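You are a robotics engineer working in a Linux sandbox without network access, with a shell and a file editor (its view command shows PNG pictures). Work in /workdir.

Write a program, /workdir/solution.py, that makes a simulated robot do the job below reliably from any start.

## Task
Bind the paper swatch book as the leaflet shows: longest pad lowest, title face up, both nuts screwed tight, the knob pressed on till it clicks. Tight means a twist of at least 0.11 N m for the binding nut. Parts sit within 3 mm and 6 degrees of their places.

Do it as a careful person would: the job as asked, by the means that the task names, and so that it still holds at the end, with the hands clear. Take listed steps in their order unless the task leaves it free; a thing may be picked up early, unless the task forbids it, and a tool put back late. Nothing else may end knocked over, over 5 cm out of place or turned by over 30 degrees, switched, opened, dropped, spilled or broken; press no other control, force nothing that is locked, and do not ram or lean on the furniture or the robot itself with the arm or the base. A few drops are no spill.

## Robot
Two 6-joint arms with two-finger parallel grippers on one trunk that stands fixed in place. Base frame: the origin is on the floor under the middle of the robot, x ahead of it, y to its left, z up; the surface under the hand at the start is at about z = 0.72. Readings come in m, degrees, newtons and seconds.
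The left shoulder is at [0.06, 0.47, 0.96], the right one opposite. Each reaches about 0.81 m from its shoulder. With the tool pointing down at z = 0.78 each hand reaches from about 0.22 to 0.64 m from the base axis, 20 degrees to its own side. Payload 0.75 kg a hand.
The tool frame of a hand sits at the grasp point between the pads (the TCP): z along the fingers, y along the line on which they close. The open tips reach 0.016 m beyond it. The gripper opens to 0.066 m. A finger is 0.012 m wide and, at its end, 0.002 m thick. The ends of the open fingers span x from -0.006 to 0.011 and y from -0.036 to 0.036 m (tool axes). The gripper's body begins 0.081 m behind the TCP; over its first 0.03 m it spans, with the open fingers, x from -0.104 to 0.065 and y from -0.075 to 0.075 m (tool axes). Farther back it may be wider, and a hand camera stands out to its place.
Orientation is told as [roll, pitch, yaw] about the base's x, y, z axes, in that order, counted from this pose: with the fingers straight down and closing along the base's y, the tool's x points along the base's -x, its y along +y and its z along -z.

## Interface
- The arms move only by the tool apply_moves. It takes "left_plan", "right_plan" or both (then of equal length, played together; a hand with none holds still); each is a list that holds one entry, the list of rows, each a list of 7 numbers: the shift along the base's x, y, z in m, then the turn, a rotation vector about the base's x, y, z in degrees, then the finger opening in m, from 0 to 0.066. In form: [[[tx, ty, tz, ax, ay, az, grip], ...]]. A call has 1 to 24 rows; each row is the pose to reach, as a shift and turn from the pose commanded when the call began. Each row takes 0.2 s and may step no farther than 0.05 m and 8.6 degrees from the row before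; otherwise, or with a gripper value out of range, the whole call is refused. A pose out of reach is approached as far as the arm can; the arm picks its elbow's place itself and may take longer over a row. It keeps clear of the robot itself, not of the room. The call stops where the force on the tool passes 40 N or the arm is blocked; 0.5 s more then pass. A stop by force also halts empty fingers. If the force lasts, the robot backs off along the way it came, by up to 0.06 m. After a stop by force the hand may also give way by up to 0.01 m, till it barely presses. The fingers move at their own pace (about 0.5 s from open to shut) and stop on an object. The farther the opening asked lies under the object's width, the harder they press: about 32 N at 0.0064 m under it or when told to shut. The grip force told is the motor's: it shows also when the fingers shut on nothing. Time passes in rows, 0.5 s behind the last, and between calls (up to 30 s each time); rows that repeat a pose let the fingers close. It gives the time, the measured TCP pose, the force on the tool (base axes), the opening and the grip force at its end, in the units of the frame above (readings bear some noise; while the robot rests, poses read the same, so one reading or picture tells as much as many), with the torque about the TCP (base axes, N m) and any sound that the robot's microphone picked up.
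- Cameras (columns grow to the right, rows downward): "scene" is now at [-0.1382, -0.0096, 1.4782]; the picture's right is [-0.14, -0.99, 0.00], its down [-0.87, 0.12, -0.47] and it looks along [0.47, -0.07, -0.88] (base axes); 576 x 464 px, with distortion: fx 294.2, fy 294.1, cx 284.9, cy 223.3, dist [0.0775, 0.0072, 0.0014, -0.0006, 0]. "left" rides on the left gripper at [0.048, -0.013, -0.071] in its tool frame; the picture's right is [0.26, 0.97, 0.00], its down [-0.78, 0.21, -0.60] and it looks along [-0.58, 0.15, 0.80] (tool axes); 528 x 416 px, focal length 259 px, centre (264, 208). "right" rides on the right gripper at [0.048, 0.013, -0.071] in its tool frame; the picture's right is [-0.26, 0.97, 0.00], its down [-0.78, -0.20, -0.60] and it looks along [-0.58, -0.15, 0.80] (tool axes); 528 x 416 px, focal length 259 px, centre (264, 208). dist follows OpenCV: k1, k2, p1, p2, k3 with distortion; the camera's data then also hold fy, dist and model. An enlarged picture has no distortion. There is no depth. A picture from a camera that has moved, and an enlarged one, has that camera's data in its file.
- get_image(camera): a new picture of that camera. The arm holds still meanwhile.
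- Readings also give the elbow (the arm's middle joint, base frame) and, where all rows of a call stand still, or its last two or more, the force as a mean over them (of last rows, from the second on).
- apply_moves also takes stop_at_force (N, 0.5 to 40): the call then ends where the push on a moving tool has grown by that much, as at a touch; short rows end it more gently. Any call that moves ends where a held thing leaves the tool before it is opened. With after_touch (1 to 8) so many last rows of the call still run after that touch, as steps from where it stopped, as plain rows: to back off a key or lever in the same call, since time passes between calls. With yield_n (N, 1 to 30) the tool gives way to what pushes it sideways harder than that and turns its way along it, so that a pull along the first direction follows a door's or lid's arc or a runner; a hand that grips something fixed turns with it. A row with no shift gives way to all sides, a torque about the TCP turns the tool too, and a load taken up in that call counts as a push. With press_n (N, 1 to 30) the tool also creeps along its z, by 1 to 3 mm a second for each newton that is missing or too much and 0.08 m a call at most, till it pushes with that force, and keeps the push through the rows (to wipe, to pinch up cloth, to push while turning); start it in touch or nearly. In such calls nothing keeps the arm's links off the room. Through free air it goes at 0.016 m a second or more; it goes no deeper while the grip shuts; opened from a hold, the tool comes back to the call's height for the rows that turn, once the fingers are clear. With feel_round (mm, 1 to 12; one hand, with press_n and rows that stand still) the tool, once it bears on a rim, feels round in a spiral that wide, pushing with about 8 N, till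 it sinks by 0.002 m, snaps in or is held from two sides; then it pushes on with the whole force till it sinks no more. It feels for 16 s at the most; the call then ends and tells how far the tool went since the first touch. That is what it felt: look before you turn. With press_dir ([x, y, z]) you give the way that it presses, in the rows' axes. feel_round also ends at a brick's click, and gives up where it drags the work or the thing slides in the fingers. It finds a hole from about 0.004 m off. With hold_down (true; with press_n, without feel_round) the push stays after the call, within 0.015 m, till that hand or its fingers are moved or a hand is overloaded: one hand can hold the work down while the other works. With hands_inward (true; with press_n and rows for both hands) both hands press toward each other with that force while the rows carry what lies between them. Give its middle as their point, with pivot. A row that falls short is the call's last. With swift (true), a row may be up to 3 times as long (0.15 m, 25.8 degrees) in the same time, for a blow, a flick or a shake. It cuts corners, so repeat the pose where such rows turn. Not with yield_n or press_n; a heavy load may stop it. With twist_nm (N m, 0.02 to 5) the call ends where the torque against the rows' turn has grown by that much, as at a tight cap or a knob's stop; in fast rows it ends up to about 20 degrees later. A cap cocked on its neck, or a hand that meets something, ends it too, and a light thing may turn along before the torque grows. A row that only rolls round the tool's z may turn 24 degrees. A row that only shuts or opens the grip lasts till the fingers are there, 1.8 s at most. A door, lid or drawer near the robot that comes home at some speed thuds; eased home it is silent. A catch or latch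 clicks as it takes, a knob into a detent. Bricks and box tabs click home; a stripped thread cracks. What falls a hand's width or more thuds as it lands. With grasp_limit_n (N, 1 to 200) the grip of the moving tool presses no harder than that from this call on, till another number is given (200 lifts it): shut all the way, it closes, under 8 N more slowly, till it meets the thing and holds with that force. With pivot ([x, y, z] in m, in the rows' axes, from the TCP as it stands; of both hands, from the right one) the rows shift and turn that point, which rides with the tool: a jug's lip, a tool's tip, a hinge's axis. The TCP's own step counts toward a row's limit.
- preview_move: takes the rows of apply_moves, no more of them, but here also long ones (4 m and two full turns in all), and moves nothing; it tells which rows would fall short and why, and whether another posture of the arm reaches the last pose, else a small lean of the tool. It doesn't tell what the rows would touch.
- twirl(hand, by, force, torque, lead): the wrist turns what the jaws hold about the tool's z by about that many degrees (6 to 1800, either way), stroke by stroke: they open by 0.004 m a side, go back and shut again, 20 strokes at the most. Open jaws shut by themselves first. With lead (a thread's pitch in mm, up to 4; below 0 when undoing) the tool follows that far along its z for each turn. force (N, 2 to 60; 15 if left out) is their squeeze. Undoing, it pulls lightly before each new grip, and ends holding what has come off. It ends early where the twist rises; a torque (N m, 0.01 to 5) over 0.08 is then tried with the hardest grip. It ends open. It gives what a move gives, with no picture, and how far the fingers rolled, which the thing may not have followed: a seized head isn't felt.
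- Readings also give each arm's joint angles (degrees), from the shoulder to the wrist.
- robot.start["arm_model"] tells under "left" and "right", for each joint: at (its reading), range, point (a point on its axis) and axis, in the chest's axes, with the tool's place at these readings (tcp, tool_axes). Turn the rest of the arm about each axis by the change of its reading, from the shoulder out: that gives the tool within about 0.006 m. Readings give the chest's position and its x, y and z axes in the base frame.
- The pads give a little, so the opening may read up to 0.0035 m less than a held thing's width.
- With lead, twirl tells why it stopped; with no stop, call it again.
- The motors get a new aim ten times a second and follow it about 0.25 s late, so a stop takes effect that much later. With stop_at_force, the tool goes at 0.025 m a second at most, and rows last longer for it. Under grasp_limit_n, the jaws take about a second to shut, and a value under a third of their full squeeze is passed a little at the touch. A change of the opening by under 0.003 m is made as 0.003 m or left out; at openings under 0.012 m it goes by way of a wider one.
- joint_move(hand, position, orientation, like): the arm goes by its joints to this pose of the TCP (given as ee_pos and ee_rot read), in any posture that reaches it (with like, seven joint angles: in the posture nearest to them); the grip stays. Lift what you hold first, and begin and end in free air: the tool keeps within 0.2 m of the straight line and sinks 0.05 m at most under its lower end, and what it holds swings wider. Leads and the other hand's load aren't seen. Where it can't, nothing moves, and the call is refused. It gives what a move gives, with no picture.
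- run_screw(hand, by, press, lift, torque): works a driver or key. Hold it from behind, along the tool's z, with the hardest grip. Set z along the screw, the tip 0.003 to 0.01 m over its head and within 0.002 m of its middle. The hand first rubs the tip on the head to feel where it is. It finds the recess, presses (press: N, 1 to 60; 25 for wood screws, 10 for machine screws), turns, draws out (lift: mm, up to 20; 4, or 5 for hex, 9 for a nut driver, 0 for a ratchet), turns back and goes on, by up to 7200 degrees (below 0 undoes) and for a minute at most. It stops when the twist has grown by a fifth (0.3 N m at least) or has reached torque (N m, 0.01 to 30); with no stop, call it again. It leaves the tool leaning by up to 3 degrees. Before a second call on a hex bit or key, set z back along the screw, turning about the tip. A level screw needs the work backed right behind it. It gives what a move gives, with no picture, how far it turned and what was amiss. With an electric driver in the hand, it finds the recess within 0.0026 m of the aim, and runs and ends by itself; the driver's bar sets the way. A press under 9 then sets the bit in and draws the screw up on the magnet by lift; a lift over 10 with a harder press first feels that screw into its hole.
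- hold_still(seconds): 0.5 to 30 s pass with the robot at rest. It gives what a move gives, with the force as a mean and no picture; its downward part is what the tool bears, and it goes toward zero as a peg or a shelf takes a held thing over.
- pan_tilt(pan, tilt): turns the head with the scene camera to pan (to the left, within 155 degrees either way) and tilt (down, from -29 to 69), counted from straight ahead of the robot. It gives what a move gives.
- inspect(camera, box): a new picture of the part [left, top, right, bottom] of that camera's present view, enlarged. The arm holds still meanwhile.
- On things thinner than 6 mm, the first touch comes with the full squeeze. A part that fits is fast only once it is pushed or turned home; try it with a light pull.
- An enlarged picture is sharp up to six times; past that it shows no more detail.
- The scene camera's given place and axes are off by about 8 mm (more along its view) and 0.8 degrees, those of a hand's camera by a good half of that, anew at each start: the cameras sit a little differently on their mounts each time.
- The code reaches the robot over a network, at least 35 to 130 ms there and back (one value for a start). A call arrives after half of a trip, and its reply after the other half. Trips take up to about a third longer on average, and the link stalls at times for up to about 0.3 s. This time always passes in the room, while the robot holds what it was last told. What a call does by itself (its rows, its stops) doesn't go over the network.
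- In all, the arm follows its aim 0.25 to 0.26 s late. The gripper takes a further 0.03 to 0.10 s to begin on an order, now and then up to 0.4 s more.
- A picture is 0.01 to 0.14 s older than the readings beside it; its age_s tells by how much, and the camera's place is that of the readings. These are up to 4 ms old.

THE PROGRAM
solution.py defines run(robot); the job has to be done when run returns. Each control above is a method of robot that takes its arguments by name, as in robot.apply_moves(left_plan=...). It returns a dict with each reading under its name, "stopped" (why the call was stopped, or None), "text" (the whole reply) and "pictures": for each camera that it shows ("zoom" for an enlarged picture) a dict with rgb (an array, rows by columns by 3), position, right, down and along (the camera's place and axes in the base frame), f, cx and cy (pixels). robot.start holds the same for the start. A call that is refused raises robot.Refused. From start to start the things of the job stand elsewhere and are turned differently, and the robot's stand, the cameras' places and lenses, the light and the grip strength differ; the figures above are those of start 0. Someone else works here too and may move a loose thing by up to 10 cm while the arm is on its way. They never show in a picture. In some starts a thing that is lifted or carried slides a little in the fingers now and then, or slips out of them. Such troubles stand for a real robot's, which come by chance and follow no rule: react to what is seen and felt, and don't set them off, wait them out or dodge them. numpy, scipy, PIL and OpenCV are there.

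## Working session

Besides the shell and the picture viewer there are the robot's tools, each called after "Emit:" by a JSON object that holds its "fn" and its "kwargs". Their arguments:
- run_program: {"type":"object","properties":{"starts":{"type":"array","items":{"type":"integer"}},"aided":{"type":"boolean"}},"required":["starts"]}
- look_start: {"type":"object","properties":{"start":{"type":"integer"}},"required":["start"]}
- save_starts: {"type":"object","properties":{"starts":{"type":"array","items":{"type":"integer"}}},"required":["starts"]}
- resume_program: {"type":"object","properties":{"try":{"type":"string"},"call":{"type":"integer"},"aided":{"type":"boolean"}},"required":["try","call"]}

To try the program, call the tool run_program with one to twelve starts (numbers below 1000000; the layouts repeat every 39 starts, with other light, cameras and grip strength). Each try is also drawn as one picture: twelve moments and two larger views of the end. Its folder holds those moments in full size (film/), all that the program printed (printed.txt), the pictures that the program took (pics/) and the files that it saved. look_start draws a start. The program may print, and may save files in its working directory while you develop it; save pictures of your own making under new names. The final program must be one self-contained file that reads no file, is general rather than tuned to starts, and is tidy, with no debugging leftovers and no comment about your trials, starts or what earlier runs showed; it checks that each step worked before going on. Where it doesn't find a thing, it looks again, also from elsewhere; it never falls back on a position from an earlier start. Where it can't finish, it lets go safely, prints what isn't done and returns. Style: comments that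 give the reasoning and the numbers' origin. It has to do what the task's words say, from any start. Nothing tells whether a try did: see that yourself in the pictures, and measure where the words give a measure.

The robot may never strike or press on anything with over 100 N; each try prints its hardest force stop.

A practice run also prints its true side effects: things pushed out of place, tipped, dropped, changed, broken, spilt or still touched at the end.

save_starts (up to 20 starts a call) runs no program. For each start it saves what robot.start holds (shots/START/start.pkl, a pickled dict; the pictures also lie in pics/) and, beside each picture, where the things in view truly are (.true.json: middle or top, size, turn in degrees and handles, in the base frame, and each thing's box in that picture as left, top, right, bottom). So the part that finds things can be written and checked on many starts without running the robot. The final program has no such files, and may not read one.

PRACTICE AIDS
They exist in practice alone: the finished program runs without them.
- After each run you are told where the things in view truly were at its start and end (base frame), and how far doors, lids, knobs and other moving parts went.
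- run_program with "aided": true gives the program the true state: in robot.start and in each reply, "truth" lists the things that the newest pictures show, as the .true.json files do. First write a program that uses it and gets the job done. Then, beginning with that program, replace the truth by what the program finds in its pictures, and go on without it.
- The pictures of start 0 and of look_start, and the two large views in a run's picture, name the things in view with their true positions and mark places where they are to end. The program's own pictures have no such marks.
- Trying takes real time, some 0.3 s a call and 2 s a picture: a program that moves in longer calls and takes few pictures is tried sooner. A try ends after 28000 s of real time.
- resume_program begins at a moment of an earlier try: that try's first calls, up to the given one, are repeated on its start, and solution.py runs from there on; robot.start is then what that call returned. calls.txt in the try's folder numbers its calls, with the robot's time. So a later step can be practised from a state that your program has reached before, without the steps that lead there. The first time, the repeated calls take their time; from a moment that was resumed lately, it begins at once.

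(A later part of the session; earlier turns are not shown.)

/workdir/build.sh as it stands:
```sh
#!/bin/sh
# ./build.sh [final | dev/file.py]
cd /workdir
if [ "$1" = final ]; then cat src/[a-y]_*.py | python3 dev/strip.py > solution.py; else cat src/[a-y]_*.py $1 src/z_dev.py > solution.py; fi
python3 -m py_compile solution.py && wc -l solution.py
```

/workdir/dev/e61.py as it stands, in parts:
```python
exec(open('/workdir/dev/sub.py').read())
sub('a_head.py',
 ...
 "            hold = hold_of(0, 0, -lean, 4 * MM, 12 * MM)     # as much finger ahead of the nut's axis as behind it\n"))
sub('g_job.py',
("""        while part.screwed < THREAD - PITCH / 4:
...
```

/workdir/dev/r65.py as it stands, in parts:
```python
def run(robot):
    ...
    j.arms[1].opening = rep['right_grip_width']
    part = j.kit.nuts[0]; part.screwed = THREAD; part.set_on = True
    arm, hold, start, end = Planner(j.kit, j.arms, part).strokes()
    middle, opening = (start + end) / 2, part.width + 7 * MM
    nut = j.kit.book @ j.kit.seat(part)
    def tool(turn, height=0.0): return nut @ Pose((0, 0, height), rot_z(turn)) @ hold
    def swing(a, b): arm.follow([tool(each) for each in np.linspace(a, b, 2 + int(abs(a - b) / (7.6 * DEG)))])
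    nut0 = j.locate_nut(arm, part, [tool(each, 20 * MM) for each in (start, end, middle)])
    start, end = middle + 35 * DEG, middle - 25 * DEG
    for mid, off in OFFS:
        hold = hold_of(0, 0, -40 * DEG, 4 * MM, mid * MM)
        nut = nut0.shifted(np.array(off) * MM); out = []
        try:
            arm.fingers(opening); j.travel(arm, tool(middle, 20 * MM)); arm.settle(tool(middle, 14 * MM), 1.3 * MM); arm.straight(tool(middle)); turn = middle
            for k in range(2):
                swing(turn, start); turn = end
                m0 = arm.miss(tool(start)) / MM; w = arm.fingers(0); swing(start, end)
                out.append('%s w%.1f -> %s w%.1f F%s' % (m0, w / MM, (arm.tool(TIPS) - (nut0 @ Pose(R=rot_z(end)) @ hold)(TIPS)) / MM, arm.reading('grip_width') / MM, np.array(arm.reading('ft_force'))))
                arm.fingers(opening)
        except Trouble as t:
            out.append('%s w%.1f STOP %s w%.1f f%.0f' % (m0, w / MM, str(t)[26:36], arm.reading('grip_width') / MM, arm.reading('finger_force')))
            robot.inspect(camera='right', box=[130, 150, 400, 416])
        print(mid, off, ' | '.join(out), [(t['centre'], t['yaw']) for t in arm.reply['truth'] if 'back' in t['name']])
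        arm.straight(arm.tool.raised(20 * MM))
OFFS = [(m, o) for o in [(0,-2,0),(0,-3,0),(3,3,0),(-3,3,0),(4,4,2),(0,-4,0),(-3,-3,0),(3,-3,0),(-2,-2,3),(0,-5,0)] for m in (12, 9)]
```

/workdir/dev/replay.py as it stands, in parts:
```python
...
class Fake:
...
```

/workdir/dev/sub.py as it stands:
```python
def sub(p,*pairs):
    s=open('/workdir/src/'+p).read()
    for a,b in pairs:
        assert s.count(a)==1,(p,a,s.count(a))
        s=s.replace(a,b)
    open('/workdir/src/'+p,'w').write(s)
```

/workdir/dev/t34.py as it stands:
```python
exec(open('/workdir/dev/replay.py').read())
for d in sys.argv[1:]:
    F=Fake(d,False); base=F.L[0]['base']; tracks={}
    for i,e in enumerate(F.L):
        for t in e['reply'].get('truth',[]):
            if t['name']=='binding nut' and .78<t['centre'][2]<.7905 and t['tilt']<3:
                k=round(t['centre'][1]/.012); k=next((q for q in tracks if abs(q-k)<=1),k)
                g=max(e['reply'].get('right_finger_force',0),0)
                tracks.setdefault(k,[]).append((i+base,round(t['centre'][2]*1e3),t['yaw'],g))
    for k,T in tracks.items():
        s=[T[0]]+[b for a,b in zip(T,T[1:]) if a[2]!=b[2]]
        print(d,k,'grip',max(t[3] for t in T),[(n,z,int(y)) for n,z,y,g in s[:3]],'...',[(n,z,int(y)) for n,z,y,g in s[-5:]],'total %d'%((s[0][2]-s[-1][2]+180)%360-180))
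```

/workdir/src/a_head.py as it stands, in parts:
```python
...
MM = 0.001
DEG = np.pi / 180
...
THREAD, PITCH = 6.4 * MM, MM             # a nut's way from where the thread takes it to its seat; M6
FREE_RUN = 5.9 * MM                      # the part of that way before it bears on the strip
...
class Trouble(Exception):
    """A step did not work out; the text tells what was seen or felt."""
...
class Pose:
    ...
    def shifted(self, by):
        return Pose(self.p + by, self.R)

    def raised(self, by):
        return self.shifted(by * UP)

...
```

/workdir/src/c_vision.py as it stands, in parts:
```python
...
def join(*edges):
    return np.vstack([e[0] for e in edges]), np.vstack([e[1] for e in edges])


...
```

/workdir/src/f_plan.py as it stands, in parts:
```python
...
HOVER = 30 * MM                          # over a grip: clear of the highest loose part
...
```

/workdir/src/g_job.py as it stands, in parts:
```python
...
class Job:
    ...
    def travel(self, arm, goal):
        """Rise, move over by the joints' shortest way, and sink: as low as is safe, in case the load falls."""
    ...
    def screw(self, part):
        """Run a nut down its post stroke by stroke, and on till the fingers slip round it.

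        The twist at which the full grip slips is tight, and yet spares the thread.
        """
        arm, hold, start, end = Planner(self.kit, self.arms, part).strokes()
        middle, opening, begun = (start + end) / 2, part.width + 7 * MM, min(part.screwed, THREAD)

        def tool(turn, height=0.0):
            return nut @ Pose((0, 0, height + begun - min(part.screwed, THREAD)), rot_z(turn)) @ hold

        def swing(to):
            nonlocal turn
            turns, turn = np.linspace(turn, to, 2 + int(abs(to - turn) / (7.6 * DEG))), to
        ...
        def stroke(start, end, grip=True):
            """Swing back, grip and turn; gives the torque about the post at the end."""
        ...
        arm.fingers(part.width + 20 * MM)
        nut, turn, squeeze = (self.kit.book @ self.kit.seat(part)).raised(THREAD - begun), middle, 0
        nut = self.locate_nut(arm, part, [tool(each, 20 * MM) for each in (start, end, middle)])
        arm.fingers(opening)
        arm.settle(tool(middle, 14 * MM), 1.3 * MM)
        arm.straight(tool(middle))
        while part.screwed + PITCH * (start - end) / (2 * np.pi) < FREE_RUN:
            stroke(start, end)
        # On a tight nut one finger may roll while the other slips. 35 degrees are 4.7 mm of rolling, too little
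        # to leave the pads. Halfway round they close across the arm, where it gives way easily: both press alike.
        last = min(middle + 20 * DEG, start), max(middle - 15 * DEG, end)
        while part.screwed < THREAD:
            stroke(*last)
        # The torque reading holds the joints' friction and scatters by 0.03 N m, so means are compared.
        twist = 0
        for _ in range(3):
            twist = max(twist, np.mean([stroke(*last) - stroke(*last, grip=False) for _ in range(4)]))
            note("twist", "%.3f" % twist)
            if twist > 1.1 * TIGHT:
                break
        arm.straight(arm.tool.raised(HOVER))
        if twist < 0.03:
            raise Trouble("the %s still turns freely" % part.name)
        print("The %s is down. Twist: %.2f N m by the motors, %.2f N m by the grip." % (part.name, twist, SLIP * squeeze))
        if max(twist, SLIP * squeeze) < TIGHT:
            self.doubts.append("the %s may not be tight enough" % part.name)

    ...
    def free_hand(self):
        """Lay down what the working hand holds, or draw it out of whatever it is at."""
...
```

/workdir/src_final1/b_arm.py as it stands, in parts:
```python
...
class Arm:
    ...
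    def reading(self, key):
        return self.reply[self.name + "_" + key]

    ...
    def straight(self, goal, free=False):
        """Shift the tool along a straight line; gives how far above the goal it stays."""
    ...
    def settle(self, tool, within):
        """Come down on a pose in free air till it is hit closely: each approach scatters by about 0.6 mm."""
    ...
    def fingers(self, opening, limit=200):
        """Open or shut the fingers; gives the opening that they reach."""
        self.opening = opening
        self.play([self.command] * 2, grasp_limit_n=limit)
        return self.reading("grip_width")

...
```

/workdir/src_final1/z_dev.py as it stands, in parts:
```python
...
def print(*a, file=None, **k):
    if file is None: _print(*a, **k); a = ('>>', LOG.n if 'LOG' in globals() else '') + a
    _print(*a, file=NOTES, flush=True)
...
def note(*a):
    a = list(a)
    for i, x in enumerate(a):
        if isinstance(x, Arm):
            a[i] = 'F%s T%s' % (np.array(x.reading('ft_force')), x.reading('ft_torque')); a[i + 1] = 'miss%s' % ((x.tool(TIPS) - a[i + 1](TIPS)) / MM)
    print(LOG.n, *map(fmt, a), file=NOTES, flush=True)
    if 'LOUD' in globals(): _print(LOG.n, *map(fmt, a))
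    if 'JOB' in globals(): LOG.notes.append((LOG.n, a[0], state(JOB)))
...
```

Emit:
{"fn": "run_program", "kwargs": {"starts": [10,13,65,59], "aided": true}}

```text
start 10: the program ran to its end; ended at 1496 s after 882 calls; force stops 0; side effects: none; picture: runs/061_start10/film.png
truly, at the start (base frame, m): swatch pad middle [0.341, 0.047, 0.741], turned -90.0 degrees; swatch pad middle [0.337, -0.309, 0.741], turned -90.0 degrees; swatch pad middle [0.333, -0.485, 0.741], turned -90.0 degrees; swatch pad middle [0.329, 0.135, 0.741], turned -90.0 degrees; swatch pad middle [0.325, -0.041, 0.741], turned -90.0 degrees; swatch pad middle [0.321, -0.397, 0.741], turned -90.0 degrees; swatch pad middle [0.503, 0.135, 0.741], turned -90.0 degrees; swatch pad middle [0.507, -0.041, 0.741], turned -90.0 degrees; swatch pad middle [0.511, -0.397, 0.741], turned -90.0 degrees; front cover middle [0.516, -0.309, 0.74], turned -90.0 degrees; spine strip middle [0.52, 0.047, 0.74], turned -90.0 degrees; binding nut middle [0.614, -0.121, 0.726], turned -66.0 degrees; binding nut middle [0.591, -0.067, 0.726], turned -107.0 degrees; pull knob middle [0.513, -0.54, 0.737], turned -42.0 degrees; posted back cover middle [0.39, -0.175, 0.758], turned -90.0 degrees; swatch kit board middle [0.41, -0.175, 0.729], turned -90.0 degrees
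truly, at the end (base frame, m): swatch pad middle [0.405, -0.175, 0.737], turned -91.0 degrees; swatch pad middle [0.409, -0.174, 0.741], turned -91.0 degrees; swatch pad middle [0.413, -0.175, 0.745], turned -91.0 degrees; swatch pad middle [0.417, -0.174, 0.749], turned -91.0 degrees; swatch pad middle [0.421, -0.173, 0.753], turned -92.0 degrees; swatch pad middle [0.425, -0.174, 0.757], turned -92.0 degrees; swatch pad middle [0.429, -0.174, 0.761], turned -92.0 degrees; swatch pad middle [0.433, -0.174, 0.765], turned -92.0 degrees; swatch pad middle [0.437, -0.174, 0.769], turned -91.0 degrees; front cover middle [0.442, -0.174, 0.772], turned -92.0 degrees; spine strip middle [0.464, -0.175, 0.775], turned -91.0 degrees; binding nut middle [0.464, -0.19, 0.783], turned -128.0 degrees; binding nut middle [0.464, -0.16, 0.783], turned -180.0 degrees; pull knob middle [0.317, -0.174, 0.744], turned -93.0 degrees; posted back cover middle [0.39, -0.175, 0.758], turned -90.0 degrees; swatch kit board middle [0.41, -0.175, 0.729], turned -90.0 degrees
truly, parts that move: embossing roller carrier plate slides from 0 (shut) to 250 (open) mm: 0 at the start, 0 to 0 on the way, 0 at the end
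The first nut is down. Twist: 0.13 N m by the motors, 0.12 N m by the grip.
The second nut is down. Twist: 0.09 N m by the motors, 0.12 N m by the grip.
879 HEARD snap
The swatch book is bound.
cpu 177

start 13: the program ran to its end; ended at 1648 s after 943 calls; force stops 0; side effects: none; picture: runs/061_start13/film.png
truly, at the start (base frame, m): swatch pad middle [0.391, 0.147, 0.741], turned -90.0 degrees; swatch pad middle [0.387, -0.209, 0.741], turned -90.0 degrees; swatch pad middle [0.383, -0.385, 0.741], turned -90.0 degrees; swatch pad middle [0.379, 0.235, 0.741], turned -90.0 degrees; swatch pad middle [0.375, 0.059, 0.741], turned -90.0 degrees; swatch pad middle [0.371, -0.297, 0.741], turned -90.0 degrees; swatch pad middle [0.553, 0.235, 0.741], turned -90.0 degrees; swatch pad middle [0.557, 0.059, 0.741], turned -90.0 degrees; swatch pad middle [0.561, -0.297, 0.741], turned -90.0 degrees; front cover middle [0.566, -0.209, 0.74], turned -90.0 degrees; spine strip middle [0.57, 0.147, 0.74], turned -90.0 degrees; binding nut middle [0.462, -0.334, 0.735], turned -83.0 degrees; binding nut middle [0.659, -0.206, 0.726], turned 97.0 degrees; pull knob middle [0.443, -0.467, 0.728], turned -123.0 degrees; posted back cover middle [0.44, -0.075, 0.758], turned -90.0 degrees; swatch kit board middle [0.46, -0.075, 0.729], turned -90.0 degrees
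truly, at the end (base frame, m): swatch pad middle [0.454, -0.076, 0.737], turned -90.0 degrees; swatch pad middle [0.458, -0.075, 0.741], turned -90.0 degrees; swatch pad middle [0.462, -0.075, 0.745], turned -90.0 degrees; swatch pad middle [0.466, -0.075, 0.749], turned -90.0 degrees; swatch pad middle [0.47, -0.075, 0.753], turned -90.0 degrees; swatch pad middle [0.474, -0.075, 0.757], turned -90.0 degrees; swatch pad middle [0.478, -0.075, 0.761], turned -90.0 degrees; swatch pad middle [0.482, -0.075, 0.765], turned -90.0 degrees; swatch pad middle [0.486, -0.074, 0.769], turned -91.0 degrees; front cover middle [0.491, -0.075, 0.772], turned -91.0 degrees; spine strip middle [0.513, -0.075, 0.775], turned 90.0 degrees; binding nut middle [0.513, -0.09, 0.783], turned 82.0 degrees; binding nut middle [0.513, -0.06, 0.783], turned 66.0 degrees; pull knob middle [0.366, -0.075, 0.744], turned -73.0 degrees; posted back cover middle [0.439, -0.075, 0.758], turned -90.0 degrees
truly, parts that move: embossing roller carrier plate slides from 0 (shut) to 250 (open) mm: 0 at the start, 0 to 0 on the way, 0 at the end
The first nut is down. Twist: 0.04 N m by the motors, 0.12 N m by the grip.
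The second nut is down. Twist: 0.14 N m by the motors, 0.12 N m by the grip.
940 HEARD snap
The swatch book is bound.
cpu 228

start 65: the program ran to its end; ended at 2076 s after 1239 calls; force stops 0; side effects: none; picture: runs/061_start65/film.png
truly, at the start (base frame, m): swatch pad middle [0.391, 0.197, 0.741], turned -90.0 degrees; swatch pad middle [0.387, -0.159, 0.741], turned -90.0 degrees; swatch pad middle [0.383, -0.335, 0.741], turned -90.0 degrees; swatch pad middle [0.379, 0.285, 0.741], turned -90.0 degrees; swatch pad middle [0.375, 0.109, 0.741], turned -90.0 degrees; swatch pad middle [0.371, -0.247, 0.741], turned -90.0 degrees; swatch pad middle [0.553, 0.285, 0.741], turned -90.0 degrees; swatch pad middle [0.557, 0.109, 0.741], turned -90.0 degrees; swatch pad middle [0.561, -0.247, 0.741], turned -90.0 degrees; front cover middle [0.566, -0.159, 0.74], turned -90.0 degrees; spine strip middle [0.57, 0.197, 0.74], turned -90.0 degrees; binding nut middle [0.645, 0.239, 0.726], turned 155.0 degrees; binding nut middle [0.597, -0.308, 0.735], turned -18.0 degrees; posted back cover middle [0.44, -0.025, 0.758], turned -90.0 degrees; swatch kit board middle [0.46, -0.025, 0.729], turned -90.0 degrees
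truly, at the end (base frame, m): swatch pad middle [0.457, -0.024, 0.737], turned -90.0 degrees; swatch pad middle [0.461, -0.024, 0.741], turned -91.0 degrees; swatch pad middle [0.465, -0.024, 0.745], turned -91.0 degrees; swatch pad middle [0.47, -0.024, 0.749], turned -90.0 degrees; binding nut middle [0.516, -0.01, 0.783], turned 128.0 degrees; pull knob middle [0.369, -0.024, 0.744], turned -112.0 degrees
truly, parts that move: embossing roller carrier plate slides from 0 (shut) to 250 (open) mm: 0 at the start, 0 to 0 on the way, 0 at the end
239 STOPPED in row 12 (left hand): the held thing left the tool; the comma
the 110 mm pad is no longer between the fingers; trying again
The first nut is down. Twist: 0.07 N m by the motors, 0.18 N m by the grip.
the second nut still turns freely; trying again
the second nut still turns freely; trying again
The second nut is down. Twist: 0.07 N m by the motors, 0.18 N m by the grip.
1235 HEARD snap
The swatch book is bound.
cpu 195

start 59: the program ran to its end; ended at 1876 s after 1081 calls; force stops 0; side effects: none; picture: runs/061_start59/film.png
truly, at the start (base frame, m): swatch pad middle [0.391, 0.197, 0.741], turned -90.0 degrees; swatch pad middle [0.387, -0.159, 0.741], turned -90.0 degrees; swatch pad middle [0.383, -0.335, 0.741], turned -90.0 degrees; swatch pad middle [0.379, 0.285, 0.741], turned -90.0 degrees; swatch pad middle [0.375, 0.109, 0.741], turned -90.0 degrees; swatch pad middle [0.371, -0.247, 0.741], turned -90.0 degrees; swatch pad middle [0.553, 0.285, 0.741], turned -90.0 degrees; swatch pad middle [0.557, 0.109, 0.741], turned -90.0 degrees; swatch pad middle [0.561, -0.247, 0.741], turned -90.0 degrees; front cover middle [0.566, -0.159, 0.74], turned -90.0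 degrees; spine strip middle [0.57, 0.197, 0.74], turned -90.0 degrees; binding nut middle [0.45, -0.079, 0.735], turned 150.0 degrees; binding nut middle [0.553, 0.039, 0.735], turned -134.0 degrees; pull knob middle [0.521, -0.076, 0.737], turned -100.0 degrees; round stamp middle [0.51, -0.72, 0.736], turned -90.0 degrees; folded blue t-shirt middle [0.34, -0.797, 0.751], turned -89.0 degrees
truly, at the end (base frame, m): swatch pad middle [0.457, -0.025, 0.737], turned -90.0 degrees; swatch pad middle [0.461, -0.025, 0.741], turned -90.0 degrees; swatch pad middle [0.465, -0.025, 0.745], turned -90.0 degrees; swatch pad middle [0.469, -0.025, 0.749], turned -90.0 degrees; swatch pad middle [0.473, -0.025, 0.753], turned -90.0 degrees; swatch pad middle [0.477, -0.024, 0.757], turned -90.0 degrees; swatch pad middle [0.481, -0.024, 0.761], turned -90.0 degrees; swatch pad middle [0.485, -0.024, 0.765], turned -90.0 degrees; swatch pad middle [0.488, -0.024, 0.769], turned -90.0 degrees; front cover middle [0.493, -0.024, 0.772], turned -90.0 degrees; spine strip middle [0.515, -0.025, 0.775], turned -91.0 degrees; binding nut middle [0.515, -0.04, 0.783], turned -151.0 degrees; binding nut middle [0.515, -0.01, 0.783], turned -153.0 degrees; pull knob middle [0.368, -0.025, 0.744], turned 168.0 degrees
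the first nut still turns freely; trying again
The first nut is down. Twist: 0.05 N m by the motors, 0.15 N m by the grip.
the second nut is not where it was seen; trying again
The second nut is down. Twist: 0.06 N m by the motors, 0.14 N m by the grip.
1079 HEARD snap
The swatch book is bound.
cpu 161
```

```bash
cd /workdir; for s in 10 13 65 59; do python3 dev/t34.py 061_start$s; done; cat > dev/t61.py <<'E'
exec(open('/workdir/dev/replay.py').read())
for d in sys.argv[1:]:
    F=Fake(d,False); print(d); line=''
    for l in open('/workdir/runs/%s/notes.txt'%d):
        w=l.split()
        if w[1]=='nut': print(line); line=w[2][0]+': '
        if w[1]=='stroke' and int(w[2])<60:
            n=int(w[0]); T=[t for t in F.L[n]['reply']['truth'] if 'nut' in t['name'] and t['centre'][2]>.78]
            line+=(' %s(%s)'%(w[4][1:],','.join('%d'%t['yaw'] for t in sorted(T,key=lambda t:t['centre'][1])[:1])) if w[3]=='True' else '/'+w[4][1:])
    print(line)
E
python3 dev/t61.py 061_start10 061_start13 061_start65 061_start59
```

```text
061_start10 -13 grip 21.9 [(504, 789, 179), (523, 789, 14), (526, 789, 15)] ... [(797, 783, -180), (802, 783, -179), (803, 783, -180), (814, 783, -179), (815, 783, -180)] total -1
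061_start10 -16 grip 21.7 [(660, 789, -125), (679, 789, 70), (683, 788, -94)] ... [(803, 783, -128), (808, 783, -127), (809, 783, -128), (814, 783, -127), (815, 783, -128)] total 3
061_start13 -5 grip 22.8 [(502, 789, 66), (522, 789, -55), (526, 788, -176)] ... [(727, 783, 66), (747, 784, 65), (748, 783, 66), (767, 783, 65), (768, 783, 66)] total 0
061_start13 -8 grip 22.7 [(726, 790, 89), (727, 789, 90), (746, 789, 91)] ... [(827, 783, 84), (833, 783, 83), (851, 783, 82), (893, 783, 81), (894, 783, 82)] total 7
061_start65 -1 grip 32.8 [(567, 789, 147), (590, 789, 57), (594, 789, -34)] ... [(1168, 783, 128), (1169, 783, 127), (1174, 783, 128), (1175, 783, 127), (1216, 783, 128)] total 19
061_start65 -3 grip 32.8 [(808, 790, 80), (828, 789, -25), (831, 789, -26)] ... [(1163, 783, 64), (1167, 783, 65), (1169, 783, 64), (1173, 783, 65), (1175, 783, 64)] total 16
061_start59 -1 grip 26.0 [(485, 789, -139), (507, 789, 132), (511, 789, 43)] ... [(1012, 783, -153), (1016, 783, -152), (1018, 783, -153), (1055, 783, -152), (1077, 783, -153)] total 14
061_start59 -3 grip 26.0 [(828, 789, -145), (848, 789, 112), (849, 789, 111)] ... [(964, 783, -151), (975, 783, -150), (976, 783, -151), (1018, 783, -152), (1019, 783, -151)] total 6
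061_start10

r:  .10(-28) .09(-62) .11(-97) .13(-132) .25(-167) .20(-178) .17(-178) .13(-179) .21(-179) .18(-179) .17(-179)/.08 .24(-180)/.05 .21(-180)/.08 .18(-180)/.04
r:  .14(25) .11(-10) .09(-45) .11(-81) .17(-115) .23(-126) .16(-127) .16(-127) .16(-127) .24(-127) .13(-127)/.10 .16(-127)/.06 .13(-127)/.07 .16(-127)/.13 .24(-127)/.14 .16(-127)/.05 .17(-128)/.08 .14(-128)/.07 .25(-128)/.11 .24(-128)/.11 .13(-128)/.12 .16(-128)/.10
061_start13

r:  .10(142) .08(106) .19(75) .15(68) .15(68) .15(67) .15(67) .13(67) .12(67)/.09 .15(66)/.10 .11(66)/.09 .09(67)/.10 .11(66)/.07 .08(66)/.13 .12(66)/.11 .11(66)/.11 .12(66)/.07 .12(66)/.06 .09(66)/.09 .12(65)/.09
r:  .12(127) .13(98) .14(86) .17(85) .16(85) .14(85) .18(84)/.03 .16(83)/.08 .19(83)/.07 .18(83)/.09 .20(82)/.07 .16(82)/.06 .14(82)/.03 .16(82)/.08 .19(82)/.03 .17(82)/.09 .21(82)/.08 .25(81)/.07
061_start65

r:  .14(-168) .15(161) .24(141) .25(141) .24(140) .22(140) .22(139) .25(139)/.14 .22(139)/.10 .14(131)/.14 .14(130)/.11 .12(129)/.10 .12(128)/.11 .17(128)/.09 .06(128)/.12 .08(128)/.09 .10(128)/.04 .14(127)/.11 .08(127)/.11
r:  .13(102) .26(75) .14(70) .10(69) .13(68) .16(68) .03(67)/.10 .13(67)/.10 .13(67)/.12 .14(67)/.11 .13(67)/.09 .12(67)/.12 .12(67)/.11 .12(67)/.10 .17(66)/.10 .06(66)/.08 .14(66)/.11 .10(66)/.09
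r:  .09(66)/.07 .08(66)/.15 .12(66)/.13 .09(66)/.10 .10(66)/.12 .14(66)/.10 .12(66)/.11 .15(66)/.07 .13(65)/.08 .09(65)/.13 .11(65)/.14 .10(65)/.09
r:  .15(65)/.13 .14(65)/.10 .16(65)/.11 .14(65)/.10 .14(65)/.07 .16(65)/.12 .16(65)/.08 .15(65)/.08 .13(65)/.11 .09(64)/.11 .14(64)/.10 .12(64)/.11
061_start59

r:  .08(-79) .02(-110) .15(-132) .10(-137) .06(-139) .08(-139) .08(-139) .10(-140)/.11 .11(-140)/.09 .02(-140)/.11 .13(-146)/.09 .10(-146)/.14 .10(-146)/.05 .13(-146)/.12 .05(-146)/.09 .10(-148)/.10 .09(-149)/.10 .08(-149)/.09 .10(-149)/.09
r:  .05(-149)/.11 .11(-150)/.09 .13(-150)/.11 .14(-150)/.12 .16(-151)/.10 .18(-151)/.11 .17(-151)/.12 .16(-152)/.12 .16(-152)/.11 .16(-152)/.08 .14(-153)/.09 .14(-153)/.10
r:  .04(-113) .18(-138) .12(-148) .10(-149) .09(-150) .17(-150) .10(-151)/.05 .12(-151)/.06 .11(-151)/.10 .12(-151)/.10 .13(-151)/.04 .17(-151)/.08 .13(-151)/.12 .14(-151)/.07 .12(-151)/.09 .17(-151)/.08 .12(-151)/.04 .13(-152)/.11
```

```bash
cd /workdir; python3 - <<'E'
s=open('dev/r65.py').read()
s=s[:s.index("    start, end = middle + 35")]+'''    nut = nut0
    def tq(): return (arm.reading("ft_torque") + np.cross(arm.tool.p - nut.p, arm.reading("ft_force")))[2]
    def yaw(): return [t['yaw'] for t in arm.reply['truth'] if 'nut' in t['name'] and t['centre'][2] > .78][:1]
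    arm.fingers(opening); j.travel(arm, tool(middle, 20 * MM)); arm.settle(tool(middle, 14 * MM), 1.3 * MM); arm.straight(tool(middle)); turn = middle
    for grip in (1, 0, 1):
        swing(turn, middle + 20 * DEG); turn = middle + 20 * DEG
        if grip: arm.fingers(0)
        out = []
        for k in range(20):
            swing(turn, turn - 2.5 * DEG); turn -= 2.5 * DEG; out.append('%.0f' % (100 * tq()))
        print('steps', grip, *out, yaw()); arm.fingers(opening)
    for grip in (1, 0):
        out = []
        for e in range(-2, -30, -3):
            swing(turn, middle + (e + 35) * DEG); turn = middle + e * DEG
            if grip: arm.fingers(0)
            swing(middle + (e + 35) * DEG, turn); out.append('%.0f' % (100 * tq()))
            if grip: arm.fingers(opening)
        print('ends', grip, *out, yaw())
'''
open('dev/r65b.py','w').write(s)
E
./build.sh dev/r65b.py
```

```text
1951 solution.py
```

Emit:
{"fn": "resume_program", "kwargs": {"try": "055_start65", "call": 656, "aided": true}}

```text
start 65: the program ran to its end; ended at 1294 s after 142 calls; force stops 0; side effects: none; picture: runs/062_start65/film.png
truly, at the start (base frame, m): swatch pad middle [0.391, 0.197, 0.741], turned -90.0 degrees; swatch pad middle [0.387, -0.159, 0.741], turned -90.0 degrees; swatch pad middle [0.383, -0.335, 0.741], turned -90.0 degrees; swatch pad middle [0.379, 0.285, 0.741], turned -90.0 degrees; swatch pad middle [0.375, 0.109, 0.741], turned -90.0 degrees; swatch pad middle [0.371, -0.247, 0.741], turned -90.0 degrees; swatch pad middle [0.553, 0.285, 0.741], turned -90.0 degrees; swatch pad middle [0.557, 0.109, 0.741], turned -90.0 degrees; swatch pad middle [0.561, -0.247, 0.741], turned -90.0 degrees; front cover middle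 [0.566, -0.159, 0.74], turned -90.0 degrees; spine strip middle [0.57, 0.197, 0.74], turned -90.0 degrees; binding nut middle [0.645, 0.239, 0.726], turned 155.0 degrees; binding nut middle [0.597, -0.308, 0.735], turned -18.0 degrees; posted back cover middle [0.44, -0.025, 0.758], turned -90.0 degrees; swatch kit board middle [0.46, -0.025, 0.729], turned -90.0 degrees
truly, at the end (base frame, m): swatch pad middle [0.455, -0.025, 0.737], turned -90.0 degrees; swatch pad middle [0.459, -0.024, 0.741], turned -90.0 degrees; swatch pad middle [0.463, -0.024, 0.745], turned -90.0 degrees; swatch pad middle [0.471, -0.024, 0.753], turned -90.0 degrees; swatch pad middle [0.487, -0.024, 0.769], turned -91.0 degrees; front cover middle [0.492, -0.024, 0.772], turned -91.0 degrees; spine strip middle [0.513, -0.024, 0.775], turned -92.0 degrees; binding nut middle [0.514, -0.009, 0.783], turned 125.0 degrees; swatch kit board middle [0.46, -0.025, 0.729], turned -90.0 degrees; posted back cover middle [0.44, -0.024, 0.758], turned -90.0 degrees; swatch book leaflet middle [0.841, 0.21, 0.853], turned -88.0 degrees
steps 1 28 29 32 28 17 26 10 14 18 17 15 17 12 24 21 24 30 30 31 31 [131.0]
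steps 0 13 11 12 11 10 6 4 4 6 8 8 5 11 12 5 13 10 12 16 14 [131.0]
steps 1 21 25 16 22 24 27 26 18 16 18 14 12 19 12 18 24 29 27 30 30 [128.0]
ends 1 13 17 4 15 14 14 12 21 23 27 [124.0]
ends 0 -1 10 14 11 12 12 14 1 10 12 [125.0]
cpu 1
```

```bash
cd /workdir; cat > dev/e63.py <<'E'
exec(open('/workdir/dev/sub.py').read())
s=open('/workdir/src/g_job.py').read()
old=s[s.index("        # On a tight nut one finger may roll"):s.index("        print(\"The %s is down.")]
sub('g_job.py',(old,
"""        # On a tight nut one finger may roll while the other slips: 40 degrees are 5 mm, which the pads still allow.
        # Halfway round they close across the arm, where it gives way easily, so both press alike. The twist swings
        # every 30 degrees as they ride over the knurls; staggered ends sample its peak, which is what tightens.
        spans = [np.clip(middle + DEG * (np.array([25, -15]) - 7.5 * i), end, start) for i in range(4)]
        while part.screwed < THREAD:
            stroke(*spans[1])
        # The torque reading holds the joints' friction and scatters by 0.03 N m, so means are compared.
        twists = np.mean([[stroke(*span) - stroke(*span, grip=False) for span in spans] for _ in range(3)], 0)
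        note("twist", twists * 100)
        arm.straight(arm.tool.raised(HOVER))
        if twists.mean() < 0.035:
            raise Trouble("the %s still turns freely" % part.name)
        twist = twists.max()
"""))
E
python3 dev/e63.py; python3 - <<'E'
s=open('/workdir/dev/r65.py').read()
s=s[:s.index("    arm, hold, start, end = Planner")]+'''    loc = Job.locate_nut
    for off in [(0,0,0),(0,-3,0),(3,3,1),(-2,-2,2)]:
        Job.locate_nut = lambda *a: loc(*a).shifted(np.array(off) * MM)
        try: j.screw(part)
        except Trouble as t: print(t); j.free_hand()
        print(off, [(t['centre'], t['yaw']) for t in j.active.reply['truth'] if 'back' in t['name'] or 'nut' in t['name']])
'''
open('/workdir/dev/r65c.py','w').write(s)
E
./build.sh dev/r65c.py
```

```text
1930 solution.py
```

Emit:
{"fn": "resume_program", "kwargs": {"try": "055_start65", "call": 656, "aided": true}}

```text
start 65: the program ran to its end; ended at 1652 s after 323 calls; force stops 0; side effects: none; picture: runs/063_start65/film.png
truly, at the start (base frame, m): swatch pad middle [0.391, 0.197, 0.741], turned -90.0 degrees; swatch pad middle [0.387, -0.159, 0.741], turned -90.0 degrees; swatch pad middle [0.383, -0.335, 0.741], turned -90.0 degrees; swatch pad middle [0.379, 0.285, 0.741], turned -90.0 degrees; swatch pad middle [0.375, 0.109, 0.741], turned -90.0 degrees; swatch pad middle [0.371, -0.247, 0.741], turned -90.0 degrees; swatch pad middle [0.553, 0.285, 0.741], turned -90.0 degrees; swatch pad middle [0.557, 0.109, 0.741], turned -90.0 degrees; swatch pad middle [0.561, -0.247, 0.741], turned -90.0 degrees; front cover middle [0.566, -0.159, 0.74], turned -90.0 degrees; spine strip middle [0.57, 0.197, 0.74], turned -90.0 degrees; binding nut middle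 [0.645, 0.239, 0.726], turned 155.0 degrees; binding nut middle [0.597, -0.308, 0.735], turned -18.0 degrees; posted back cover middle [0.44, -0.025, 0.758], turned -90.0 degrees; swatch kit board middle [0.46, -0.025, 0.729], turned -90.0 degrees
truly, at the end (base frame, m): swatch pad middle [0.455, -0.025, 0.737], turned -90.0 degrees; swatch pad middle [0.459, -0.025, 0.741], turned -90.0 degrees; swatch pad middle [0.463, -0.025, 0.745], turned -90.0 degrees; swatch pad middle [0.467, -0.025, 0.749], turned -90.0 degrees; swatch pad middle [0.487, -0.025, 0.769], turned -91.0 degrees; front cover middle [0.491, -0.024, 0.772], turned -91.0 degrees; spine strip middle [0.513, -0.025, 0.775], turned -92.0 degrees; binding nut middle [0.514, -0.01, 0.783], turned 115.0 degrees; swatch kit board middle [0.46, -0.025, 0.729], turned -90.0 degrees; posted back cover middle [0.439, -0.025, 0.758], turned -90.0 degrees; swatch book leaflet middle [0.841, 0.21, 0.853], turned -88.0 degrees
The first nut is down. Twist: 0.22 N m by the motors, 0.18 N m by the grip.
(0, 0, 0) [([0.514, -0.01, 0.783], 124.0), ([0.44, -0.025, 0.758], -90.0)]
The first nut is down. Twist: 0.22 N m by the motors, 0.19 N m by the grip.
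(0, -3, 0) [([0.514, -0.01, 0.783], 120.0), ([0.44, -0.025, 0.758], -90.0)]
234 STOPPED in row 7 (right hand): the held thing left the tool; the comma
the right arm was stopped in row 7 (right hand): the held thing left the tool; the commanded pose is now the measured one
(3, 3, 1) [([0.513, -0.01, 0.783], 118.0), ([0.439, -0.025, 0.758], -90.0)]
The first nut is down. Twist: 0.19 N m by the motors, 0.18 N m by the grip.
(-2, -2, 2) [([0.514, -0.01, 0.783], 115.0), ([0.439, -0.025, 0.758], -90.0)]
cpu 4
```

```bash
cd /workdir; grep -E "twist|nut right" runs/063_start65/notes.txt; awk '$1>=170 && $1<=240' runs/063_start65/notes.txt | grep -E "True|nut|STOP" | cut -c1-120; sed -n '/def screw/,/def press_home/p' src/g_job.py
```

```text
11 nut right [0.0 -2.1 1.9|0.0 0.0 0.0]
87 twist [ 0.9 9.2 22.2 12.8]
97 nut right [0.5 -2.8 1.9|0.0 0.0 0.0]
173 twist [ 6.2 8.5 22. 17.4]
183 nut right [0.9 -2.8 1.7|0.0 0.0 0.0]
246 nut right [-0.1 -2.7 1.6|0.0 0.0 0.0]
322 twist [11. 11.6 5.8 19.3]
170 stroke 40 True 0.34 0.28 [-2.4 2.3 0.4] 32.50
183 nut right [0.9 -2.8 1.7|0.0 0.0 0.0]
192 stroke 40 True 0.19 0.18 [-0. -1.4 -0.1] 32.50
198 stroke 40 True 0.15 0.13 [-0.1 -1.9 -1.9] 32.30
204 stroke 39 True 0.23 0.22 [ 1.3 -2.1 -1.1] 31.80
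210 stroke 40 True 0.31 0.31 [ 2.6 -2.3 -0.1] 32.10
216 stroke 40 True 0.16 0.15 [-0.3 -1.5 0. ] 32.40
222 stroke 40 True 0.21 0.20 [ 0.6 -1.6 -2. ] 32.10
228 stroke 39 True 0.23 0.21 [ 0.5 -2.1 -1.2] 31.80
    def screw(self, part):
        """Run a nut down its post stroke by stroke, and on till the fingers slip round it.

        The twist at which the full grip slips is tight, and yet spares the thread.
        """
        arm, hold, start, end = Planner(self.kit, self.arms, part).strokes()
        middle, opening, begun = (start + end) / 2, part.width + 7 * MM, min(part.screwed, THREAD)

        def tool(turn, height=0.0):
            return nut @ Pose((0, 0, height + begun - min(part.screwed, THREAD)), rot_z(turn)) @ hold

        def swing(to):
            nonlocal turn
            turns, turn = np.linspace(turn, to, 2 + int(abs(to - turn) / (7.6 * DEG))), to
            arm.follow([tool(each) for each in turns])

        def stroke(start, end, grip=True):
            """Swing back, grip and turn; gives the torque about the post at the end."""
            nonlocal squeeze
            swing(start)
            if abs(arm.miss(tool(start))[2]) > 2.5 * MM:
                arm.straight(tool(start))
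            if grip and abs(arm.fingers(0) - part.width + MM) > 2 * MM:
                raise Trouble("the fingers miss the %s on its post" % part.name)
            swing(end)
            torque = (arm.reading("ft_torque") + np.cross(arm.tool.p - nut.p, arm.reading("ft_force")))[2]
            note("stroke", int((start - end) / DEG), grip, "%.2f %.2f" % (torque, arm.reading("ft_torque")[2]), arm.miss(tool(end)) / MM, arm.reading("finger_force"))
            if grip:
                squeeze = arm.reading("finger_force")
                part.screwed += PITCH * (start - end) / (2 * np.pi)
                arm.fingers(opening)
            return torque

        self.use(arm)
        arm.fingers(part.width + 20 * MM)
        nut, turn, squeeze = (self.kit.book @ self.kit.seat(part)).raised(THREAD - begun), middle, 0
        nut = self.locate_nut(arm, part, [tool(each, 20 * MM) for each in (start, end, middle)])
        arm.fingers(opening)
        arm.settle(tool(middle, 14 * MM), 1.3 * MM)
        arm.straight(tool(middle))
        while part.screwed + PITCH * (start - end) / (2 * np.pi) < FREE_RUN:
            stroke(start, end)
        # On a tight nut one finger may roll while the other slips: 40 degrees are 5 mm, which the pads still allow.
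        # Halfway round they close across the arm, where it gives way easily, so both press alike. The twist swings
        # every 30 degrees as they ride over the knurls; staggered ends sample its peak, which is what tightens.
        spans = [np.clip(middle + DEG * (np.array([25, -15]) - 7.5 * i), end, start) for i in range(4)]
        while part.screwed < THREAD:
            stroke(*spans[1])
        # The torque reading holds the joints' friction and scatters by 0.03 N m, so means are compared.
        twists = np.mean([[stroke(*span) - stroke(*span, grip=False) for span in spans] for _ in range(3)], 0)
        note("twist", twists * 100)
        arm.straight(arm.tool.raised(HOVER))
        if twists.mean() < 0.035:
            raise Trouble("the %s still turns freely" % part.name)
        twist = twists.max()
        print("The %s is down. Twist: %.2f N m by the motors, %.2f N m by the grip." % (part.name, twist, SLIP * squeeze))
        if max(twist, SLIP * squeeze) < TIGHT:
            self.doubts.append("the %s may not be tight enough" % part.name)

    def press_home(self, part):
```

```bash
cd /workdir; cat > dev/e64.py <<'E'
exec(open('/workdir/dev/sub.py').read())
sub('g_job.py',("""        # Halfway round they close across the arm, where it gives way easily, so both press alike. The twist swings
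        # every 30 degrees as they ride over the knurls; staggered ends sample its peak, which is what tightens.
""","""        # Halfway round they close across the arm, where it gives way easily, so both press alike. The twist rises
        # and falls about every 30 degrees of slip; staggered ends sample its peak, which is what tightens.
"""))
E
python3 dev/e64.py; ./build.sh
```

```text
1914 solution.py
```

Emit:
{"fn": "run_program", "kwargs": {"starts": [10,13,65,59], "aided": true}}

```text
start 10: the program ran to its end; ended at 1599 s after 945 calls; force stops 0; side effects: none; picture: runs/064_start10/film.png
truly, at the start (base frame, m): swatch pad middle [0.341, 0.047, 0.741], turned -90.0 degrees; swatch pad middle [0.337, -0.309, 0.741], turned -90.0 degrees; swatch pad middle [0.333, -0.485, 0.741], turned -90.0 degrees; swatch pad middle [0.329, 0.135, 0.741], turned -90.0 degrees; swatch pad middle [0.325, -0.041, 0.741], turned -90.0 degrees; swatch pad middle [0.321, -0.397, 0.741], turned -90.0 degrees; swatch pad middle [0.503, 0.135, 0.741], turned -90.0 degrees; swatch pad middle [0.507, -0.041, 0.741], turned -90.0 degrees; swatch pad middle [0.511, -0.397, 0.741], turned -90.0 degrees; front cover middle [0.516, -0.309, 0.74], turned -90.0 degrees; spine strip middle [0.52, 0.047, 0.74], turned -90.0 degrees; binding nut middle [0.614, -0.121, 0.726], turned -66.0 degrees; binding nut middle [0.591, -0.067, 0.726], turned -107.0 degrees; pull knob middle [0.513, -0.54, 0.737], turned -42.0 degrees; posted back cover middle [0.39, -0.175, 0.758], turned -90.0 degrees; swatch kit board middle [0.41, -0.175, 0.729], turned -90.0 degrees
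truly, at the end (base frame, m): swatch pad middle [0.405, -0.175, 0.737], turned -90.0 degrees; swatch pad middle [0.409, -0.175, 0.741], turned -90.0 degrees; swatch pad middle [0.413, -0.175, 0.745], turned -90.0 degrees; swatch pad middle [0.417, -0.175, 0.749], turned -90.0 degrees; swatch pad middle [0.421, -0.175, 0.753], turned -90.0 degrees; swatch pad middle [0.425, -0.175, 0.757], turned -90.0 degrees; swatch pad middle [0.429, -0.175, 0.761], turned -90.0 degrees; swatch pad middle [0.433, -0.175, 0.765], turned -91.0 degrees; swatch pad middle [0.437, -0.175, 0.769], turned -91.0 degrees; front cover middle [0.442, -0.174, 0.772], turned -91.0 degrees; spine strip middle [0.463, -0.175, 0.775], turned -90.0 degrees; binding nut middle [0.464, -0.19, 0.783], turned -128.0 degrees; binding nut middle [0.464, -0.16, 0.783], turned 177.0 degrees; pull knob middle [0.317, -0.175, 0.744], turned -94.0 degrees; posted back cover middle [0.39, -0.175, 0.758], turned -90.0 degrees; swatch kit board middle [0.41, -0.175, 0.729], turned -90.0 degrees
truly, parts that move: embossing roller carrier plate slides from 0 (shut) to 250 (open) mm: 0 at the start, 0 to 0 on the way, 0 at the end
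The first nut is down. Twist: 0.16 N m by the motors, 0.12 N m by the grip.
The second nut is down. Twist: 0.19 N m by the motors, 0.12 N m by the grip.
942 HEARD snap
The swatch book is bound.
cpu 133

start 13: the program ran to its end; ended at 1672 s after 981 calls; force stops 0; side effects: none; picture: runs/064_start13/film.png
truly, at the start (base frame, m): swatch pad middle [0.391, 0.147, 0.741], turned -90.0 degrees; swatch pad middle [0.387, -0.209, 0.741], turned -90.0 degrees; swatch pad middle [0.383, -0.385, 0.741], turned -90.0 degrees; swatch pad middle [0.379, 0.235, 0.741], turned -90.0 degrees; swatch pad middle [0.375, 0.059, 0.741], turned -90.0 degrees; swatch pad middle [0.371, -0.297, 0.741], turned -90.0 degrees; swatch pad middle [0.553, 0.235, 0.741], turned -90.0 degrees; swatch pad middle [0.557, 0.059, 0.741], turned -90.0 degrees; swatch pad middle [0.561, -0.297, 0.741], turned -90.0 degrees; front cover middle [0.566, -0.209, 0.74], turned -90.0 degrees; spine strip middle [0.57, 0.147, 0.74], turned -90.0 degrees; binding nut middle [0.462, -0.334, 0.735], turned -83.0 degrees; binding nut middle [0.659, -0.206, 0.726], turned 97.0 degrees; pull knob middle [0.443, -0.467, 0.728], turned -123.0 degrees; posted back cover middle [0.44, -0.075, 0.758], turned -90.0 degrees; swatch kit board middle [0.46, -0.075, 0.729], turned -90.0 degrees
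truly, at the end (base frame, m): swatch pad middle [0.454, -0.075, 0.737], turned -90.0 degrees; swatch pad middle [0.458, -0.075, 0.741], turned -90.0 degrees; swatch pad middle [0.462, -0.076, 0.745], turned -90.0 degrees; swatch pad middle [0.466, -0.076, 0.749], turned -90.0 degrees; swatch pad middle [0.47, -0.075, 0.753], turned -90.0 degrees; swatch pad middle [0.474, -0.076, 0.757], turned -90.0 degrees; swatch pad middle [0.478, -0.075, 0.761], turned -90.0 degrees; swatch pad middle [0.482, -0.075, 0.765], turned -90.0 degrees; swatch pad middle [0.485, -0.075, 0.769], turned -90.0 degrees; front cover middle [0.49, -0.075, 0.772], turned -91.0 degrees; spine strip middle [0.512, -0.075, 0.775], turned -90.0 degrees; binding nut middle [0.513, -0.091, 0.783], turned 8.0 degrees; binding nut middle [0.513, -0.061, 0.783], turned 65.0 degrees; pull knob middle [0.366, -0.075, 0.744], turned -70.0 degrees; posted back cover middle [0.439, -0.075, 0.758], turned -90.0 degrees
truly, parts that move: embossing roller carrier plate slides from 0 (shut) to 250 (open) mm: 0 at the start, 0 to 0 on the way, 0 at the end
the front cover does not seem to lie flat in its place; trying again
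The first nut is down. Twist: 0.11 N m by the motors, 0.13 N m by the grip.
the second nut is not where it was seen; trying again
The second nut is down. Twist: 0.13 N m by the motors, 0.13 N m by the grip.
978 HEARD snap
The swatch book is bound.
cpu 137

start 65: the program ran to its end; ended at 1891 s after 1142 calls; force stops 0; side effects: none; picture: runs/064_start65/film.png
truly, at the start (base frame, m): swatch pad middle [0.391, 0.197, 0.741], turned -90.0 degrees; swatch pad middle [0.387, -0.159, 0.741], turned -90.0 degrees; swatch pad middle [0.383, -0.335, 0.741], turned -90.0 degrees; swatch pad middle [0.379, 0.285, 0.741], turned -90.0 degrees; swatch pad middle [0.375, 0.109, 0.741], turned -90.0 degrees; swatch pad middle [0.371, -0.247, 0.741], turned -90.0 degrees; swatch pad middle [0.553, 0.285, 0.741], turned -90.0 degrees; swatch pad middle [0.557, 0.109, 0.741], turned -90.0 degrees; swatch pad middle [0.561, -0.247, 0.741], turned -90.0 degrees; front cover middle [0.566, -0.159, 0.74], turned -90.0 degrees; spine strip middle [0.57, 0.197, 0.74], turned -90.0 degrees; binding nut middle [0.645, 0.239, 0.726], turned 155.0 degrees; binding nut middle [0.597, -0.308, 0.735], turned -18.0 degrees; posted back cover middle [0.44, -0.025, 0.758], turned -90.0 degrees; swatch kit board middle [0.46, -0.025, 0.729], turned -90.0 degrees
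truly, at the end (base frame, m): swatch pad middle [0.453, -0.025, 0.737], turned -90.0 degrees; swatch pad middle [0.457, -0.025, 0.741], turned -91.0 degrees; swatch pad middle [0.461, -0.026, 0.745], turned -91.0 degrees; swatch pad middle [0.465, -0.026, 0.749], turned -91.0 degrees; binding nut middle [0.512, -0.011, 0.783], turned 128.0 degrees; pull knob middle [0.365, -0.025, 0.744], turned -111.0 degrees
truly, parts that move: embossing roller carrier plate slides from 0 (shut) to 250 (open) mm: 0 at the start, 0 to 0 on the way, 0 at the end
the front cover does not seem to lie flat in its place; trying again
The first nut is down. Twist: 0.18 N m by the motors, 0.18 N m by the grip.
The second nut is down. Twist: 0.22 N m by the motors, 0.18 N m by the grip.
1138 HEARD snap
The swatch book is bound.
cpu 137

start 59: the program ran to its end; ended at 1764 s after 1046 calls; force stops 0; side effects: none; picture: runs/064_start59/film.png
truly, at the start (base frame, m): swatch pad middle [0.391, 0.197, 0.741], turned -90.0 degrees; swatch pad middle [0.387, -0.159, 0.741], turned -90.0 degrees; swatch pad middle [0.383, -0.335, 0.741], turned -90.0 degrees; swatch pad middle [0.379, 0.285, 0.741], turned -90.0 degrees; swatch pad middle [0.375, 0.109, 0.741], turned -90.0 degrees; swatch pad middle [0.371, -0.247, 0.741], turned -90.0 degrees; swatch pad middle [0.553, 0.285, 0.741], turned -90.0 degrees; swatch pad middle [0.557, 0.109, 0.741], turned -90.0 degrees; swatch pad middle [0.561, -0.247, 0.741], turned -90.0 degrees; front cover middle [0.566, -0.159, 0.74], turned -90.0 degrees; spine strip middle [0.57, 0.197, 0.74], turned -90.0 degrees; binding nut middle [0.45, -0.079, 0.735], turned 150.0 degrees; binding nut middle [0.553,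 0.039, 0.735], turned -134.0 degrees; pull knob middle [0.521, -0.076, 0.737], turned -100.0 degrees; round stamp middle [0.51, -0.72, 0.736], turned -90.0 degrees; folded blue t-shirt middle [0.34, -0.797, 0.751], turned -89.0 degrees
truly, at the end (base frame, m): swatch pad middle [0.455, -0.026, 0.737], turned -90.0 degrees; swatch pad middle [0.459, -0.026, 0.741], turned -90.0 degrees; swatch pad middle [0.463, -0.026, 0.745], turned -90.0 degrees; swatch pad middle [0.467, -0.025, 0.749], turned -91.0 degrees; swatch pad middle [0.471, -0.024, 0.753], turned -91.0 degrees; swatch pad middle [0.475, -0.025, 0.757], turned -91.0 degrees; swatch pad middle [0.479, -0.024, 0.761], turned -91.0 degrees; swatch pad middle [0.483, -0.024, 0.765], turned -91.0 degrees; swatch pad middle [0.486, -0.024, 0.769], turned -91.0 degrees; front cover middle [0.491, -0.024, 0.772], turned -91.0 degrees; spine strip middle [0.513, -0.025, 0.775], turned -91.0 degrees; binding nut middle [0.513, -0.01, 0.783], turned -153.0 degrees; pull knob middle [0.366, -0.025, 0.744], turned -177.0 degrees
The first nut is down. Twist: 0.15 N m by the motors, 0.14 N m by the grip.
The second nut is down. Twist: 0.09 N m by the motors, 0.14 N m by the grip.
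1044 HEARD snap
The swatch book is bound.
cpu 127
```

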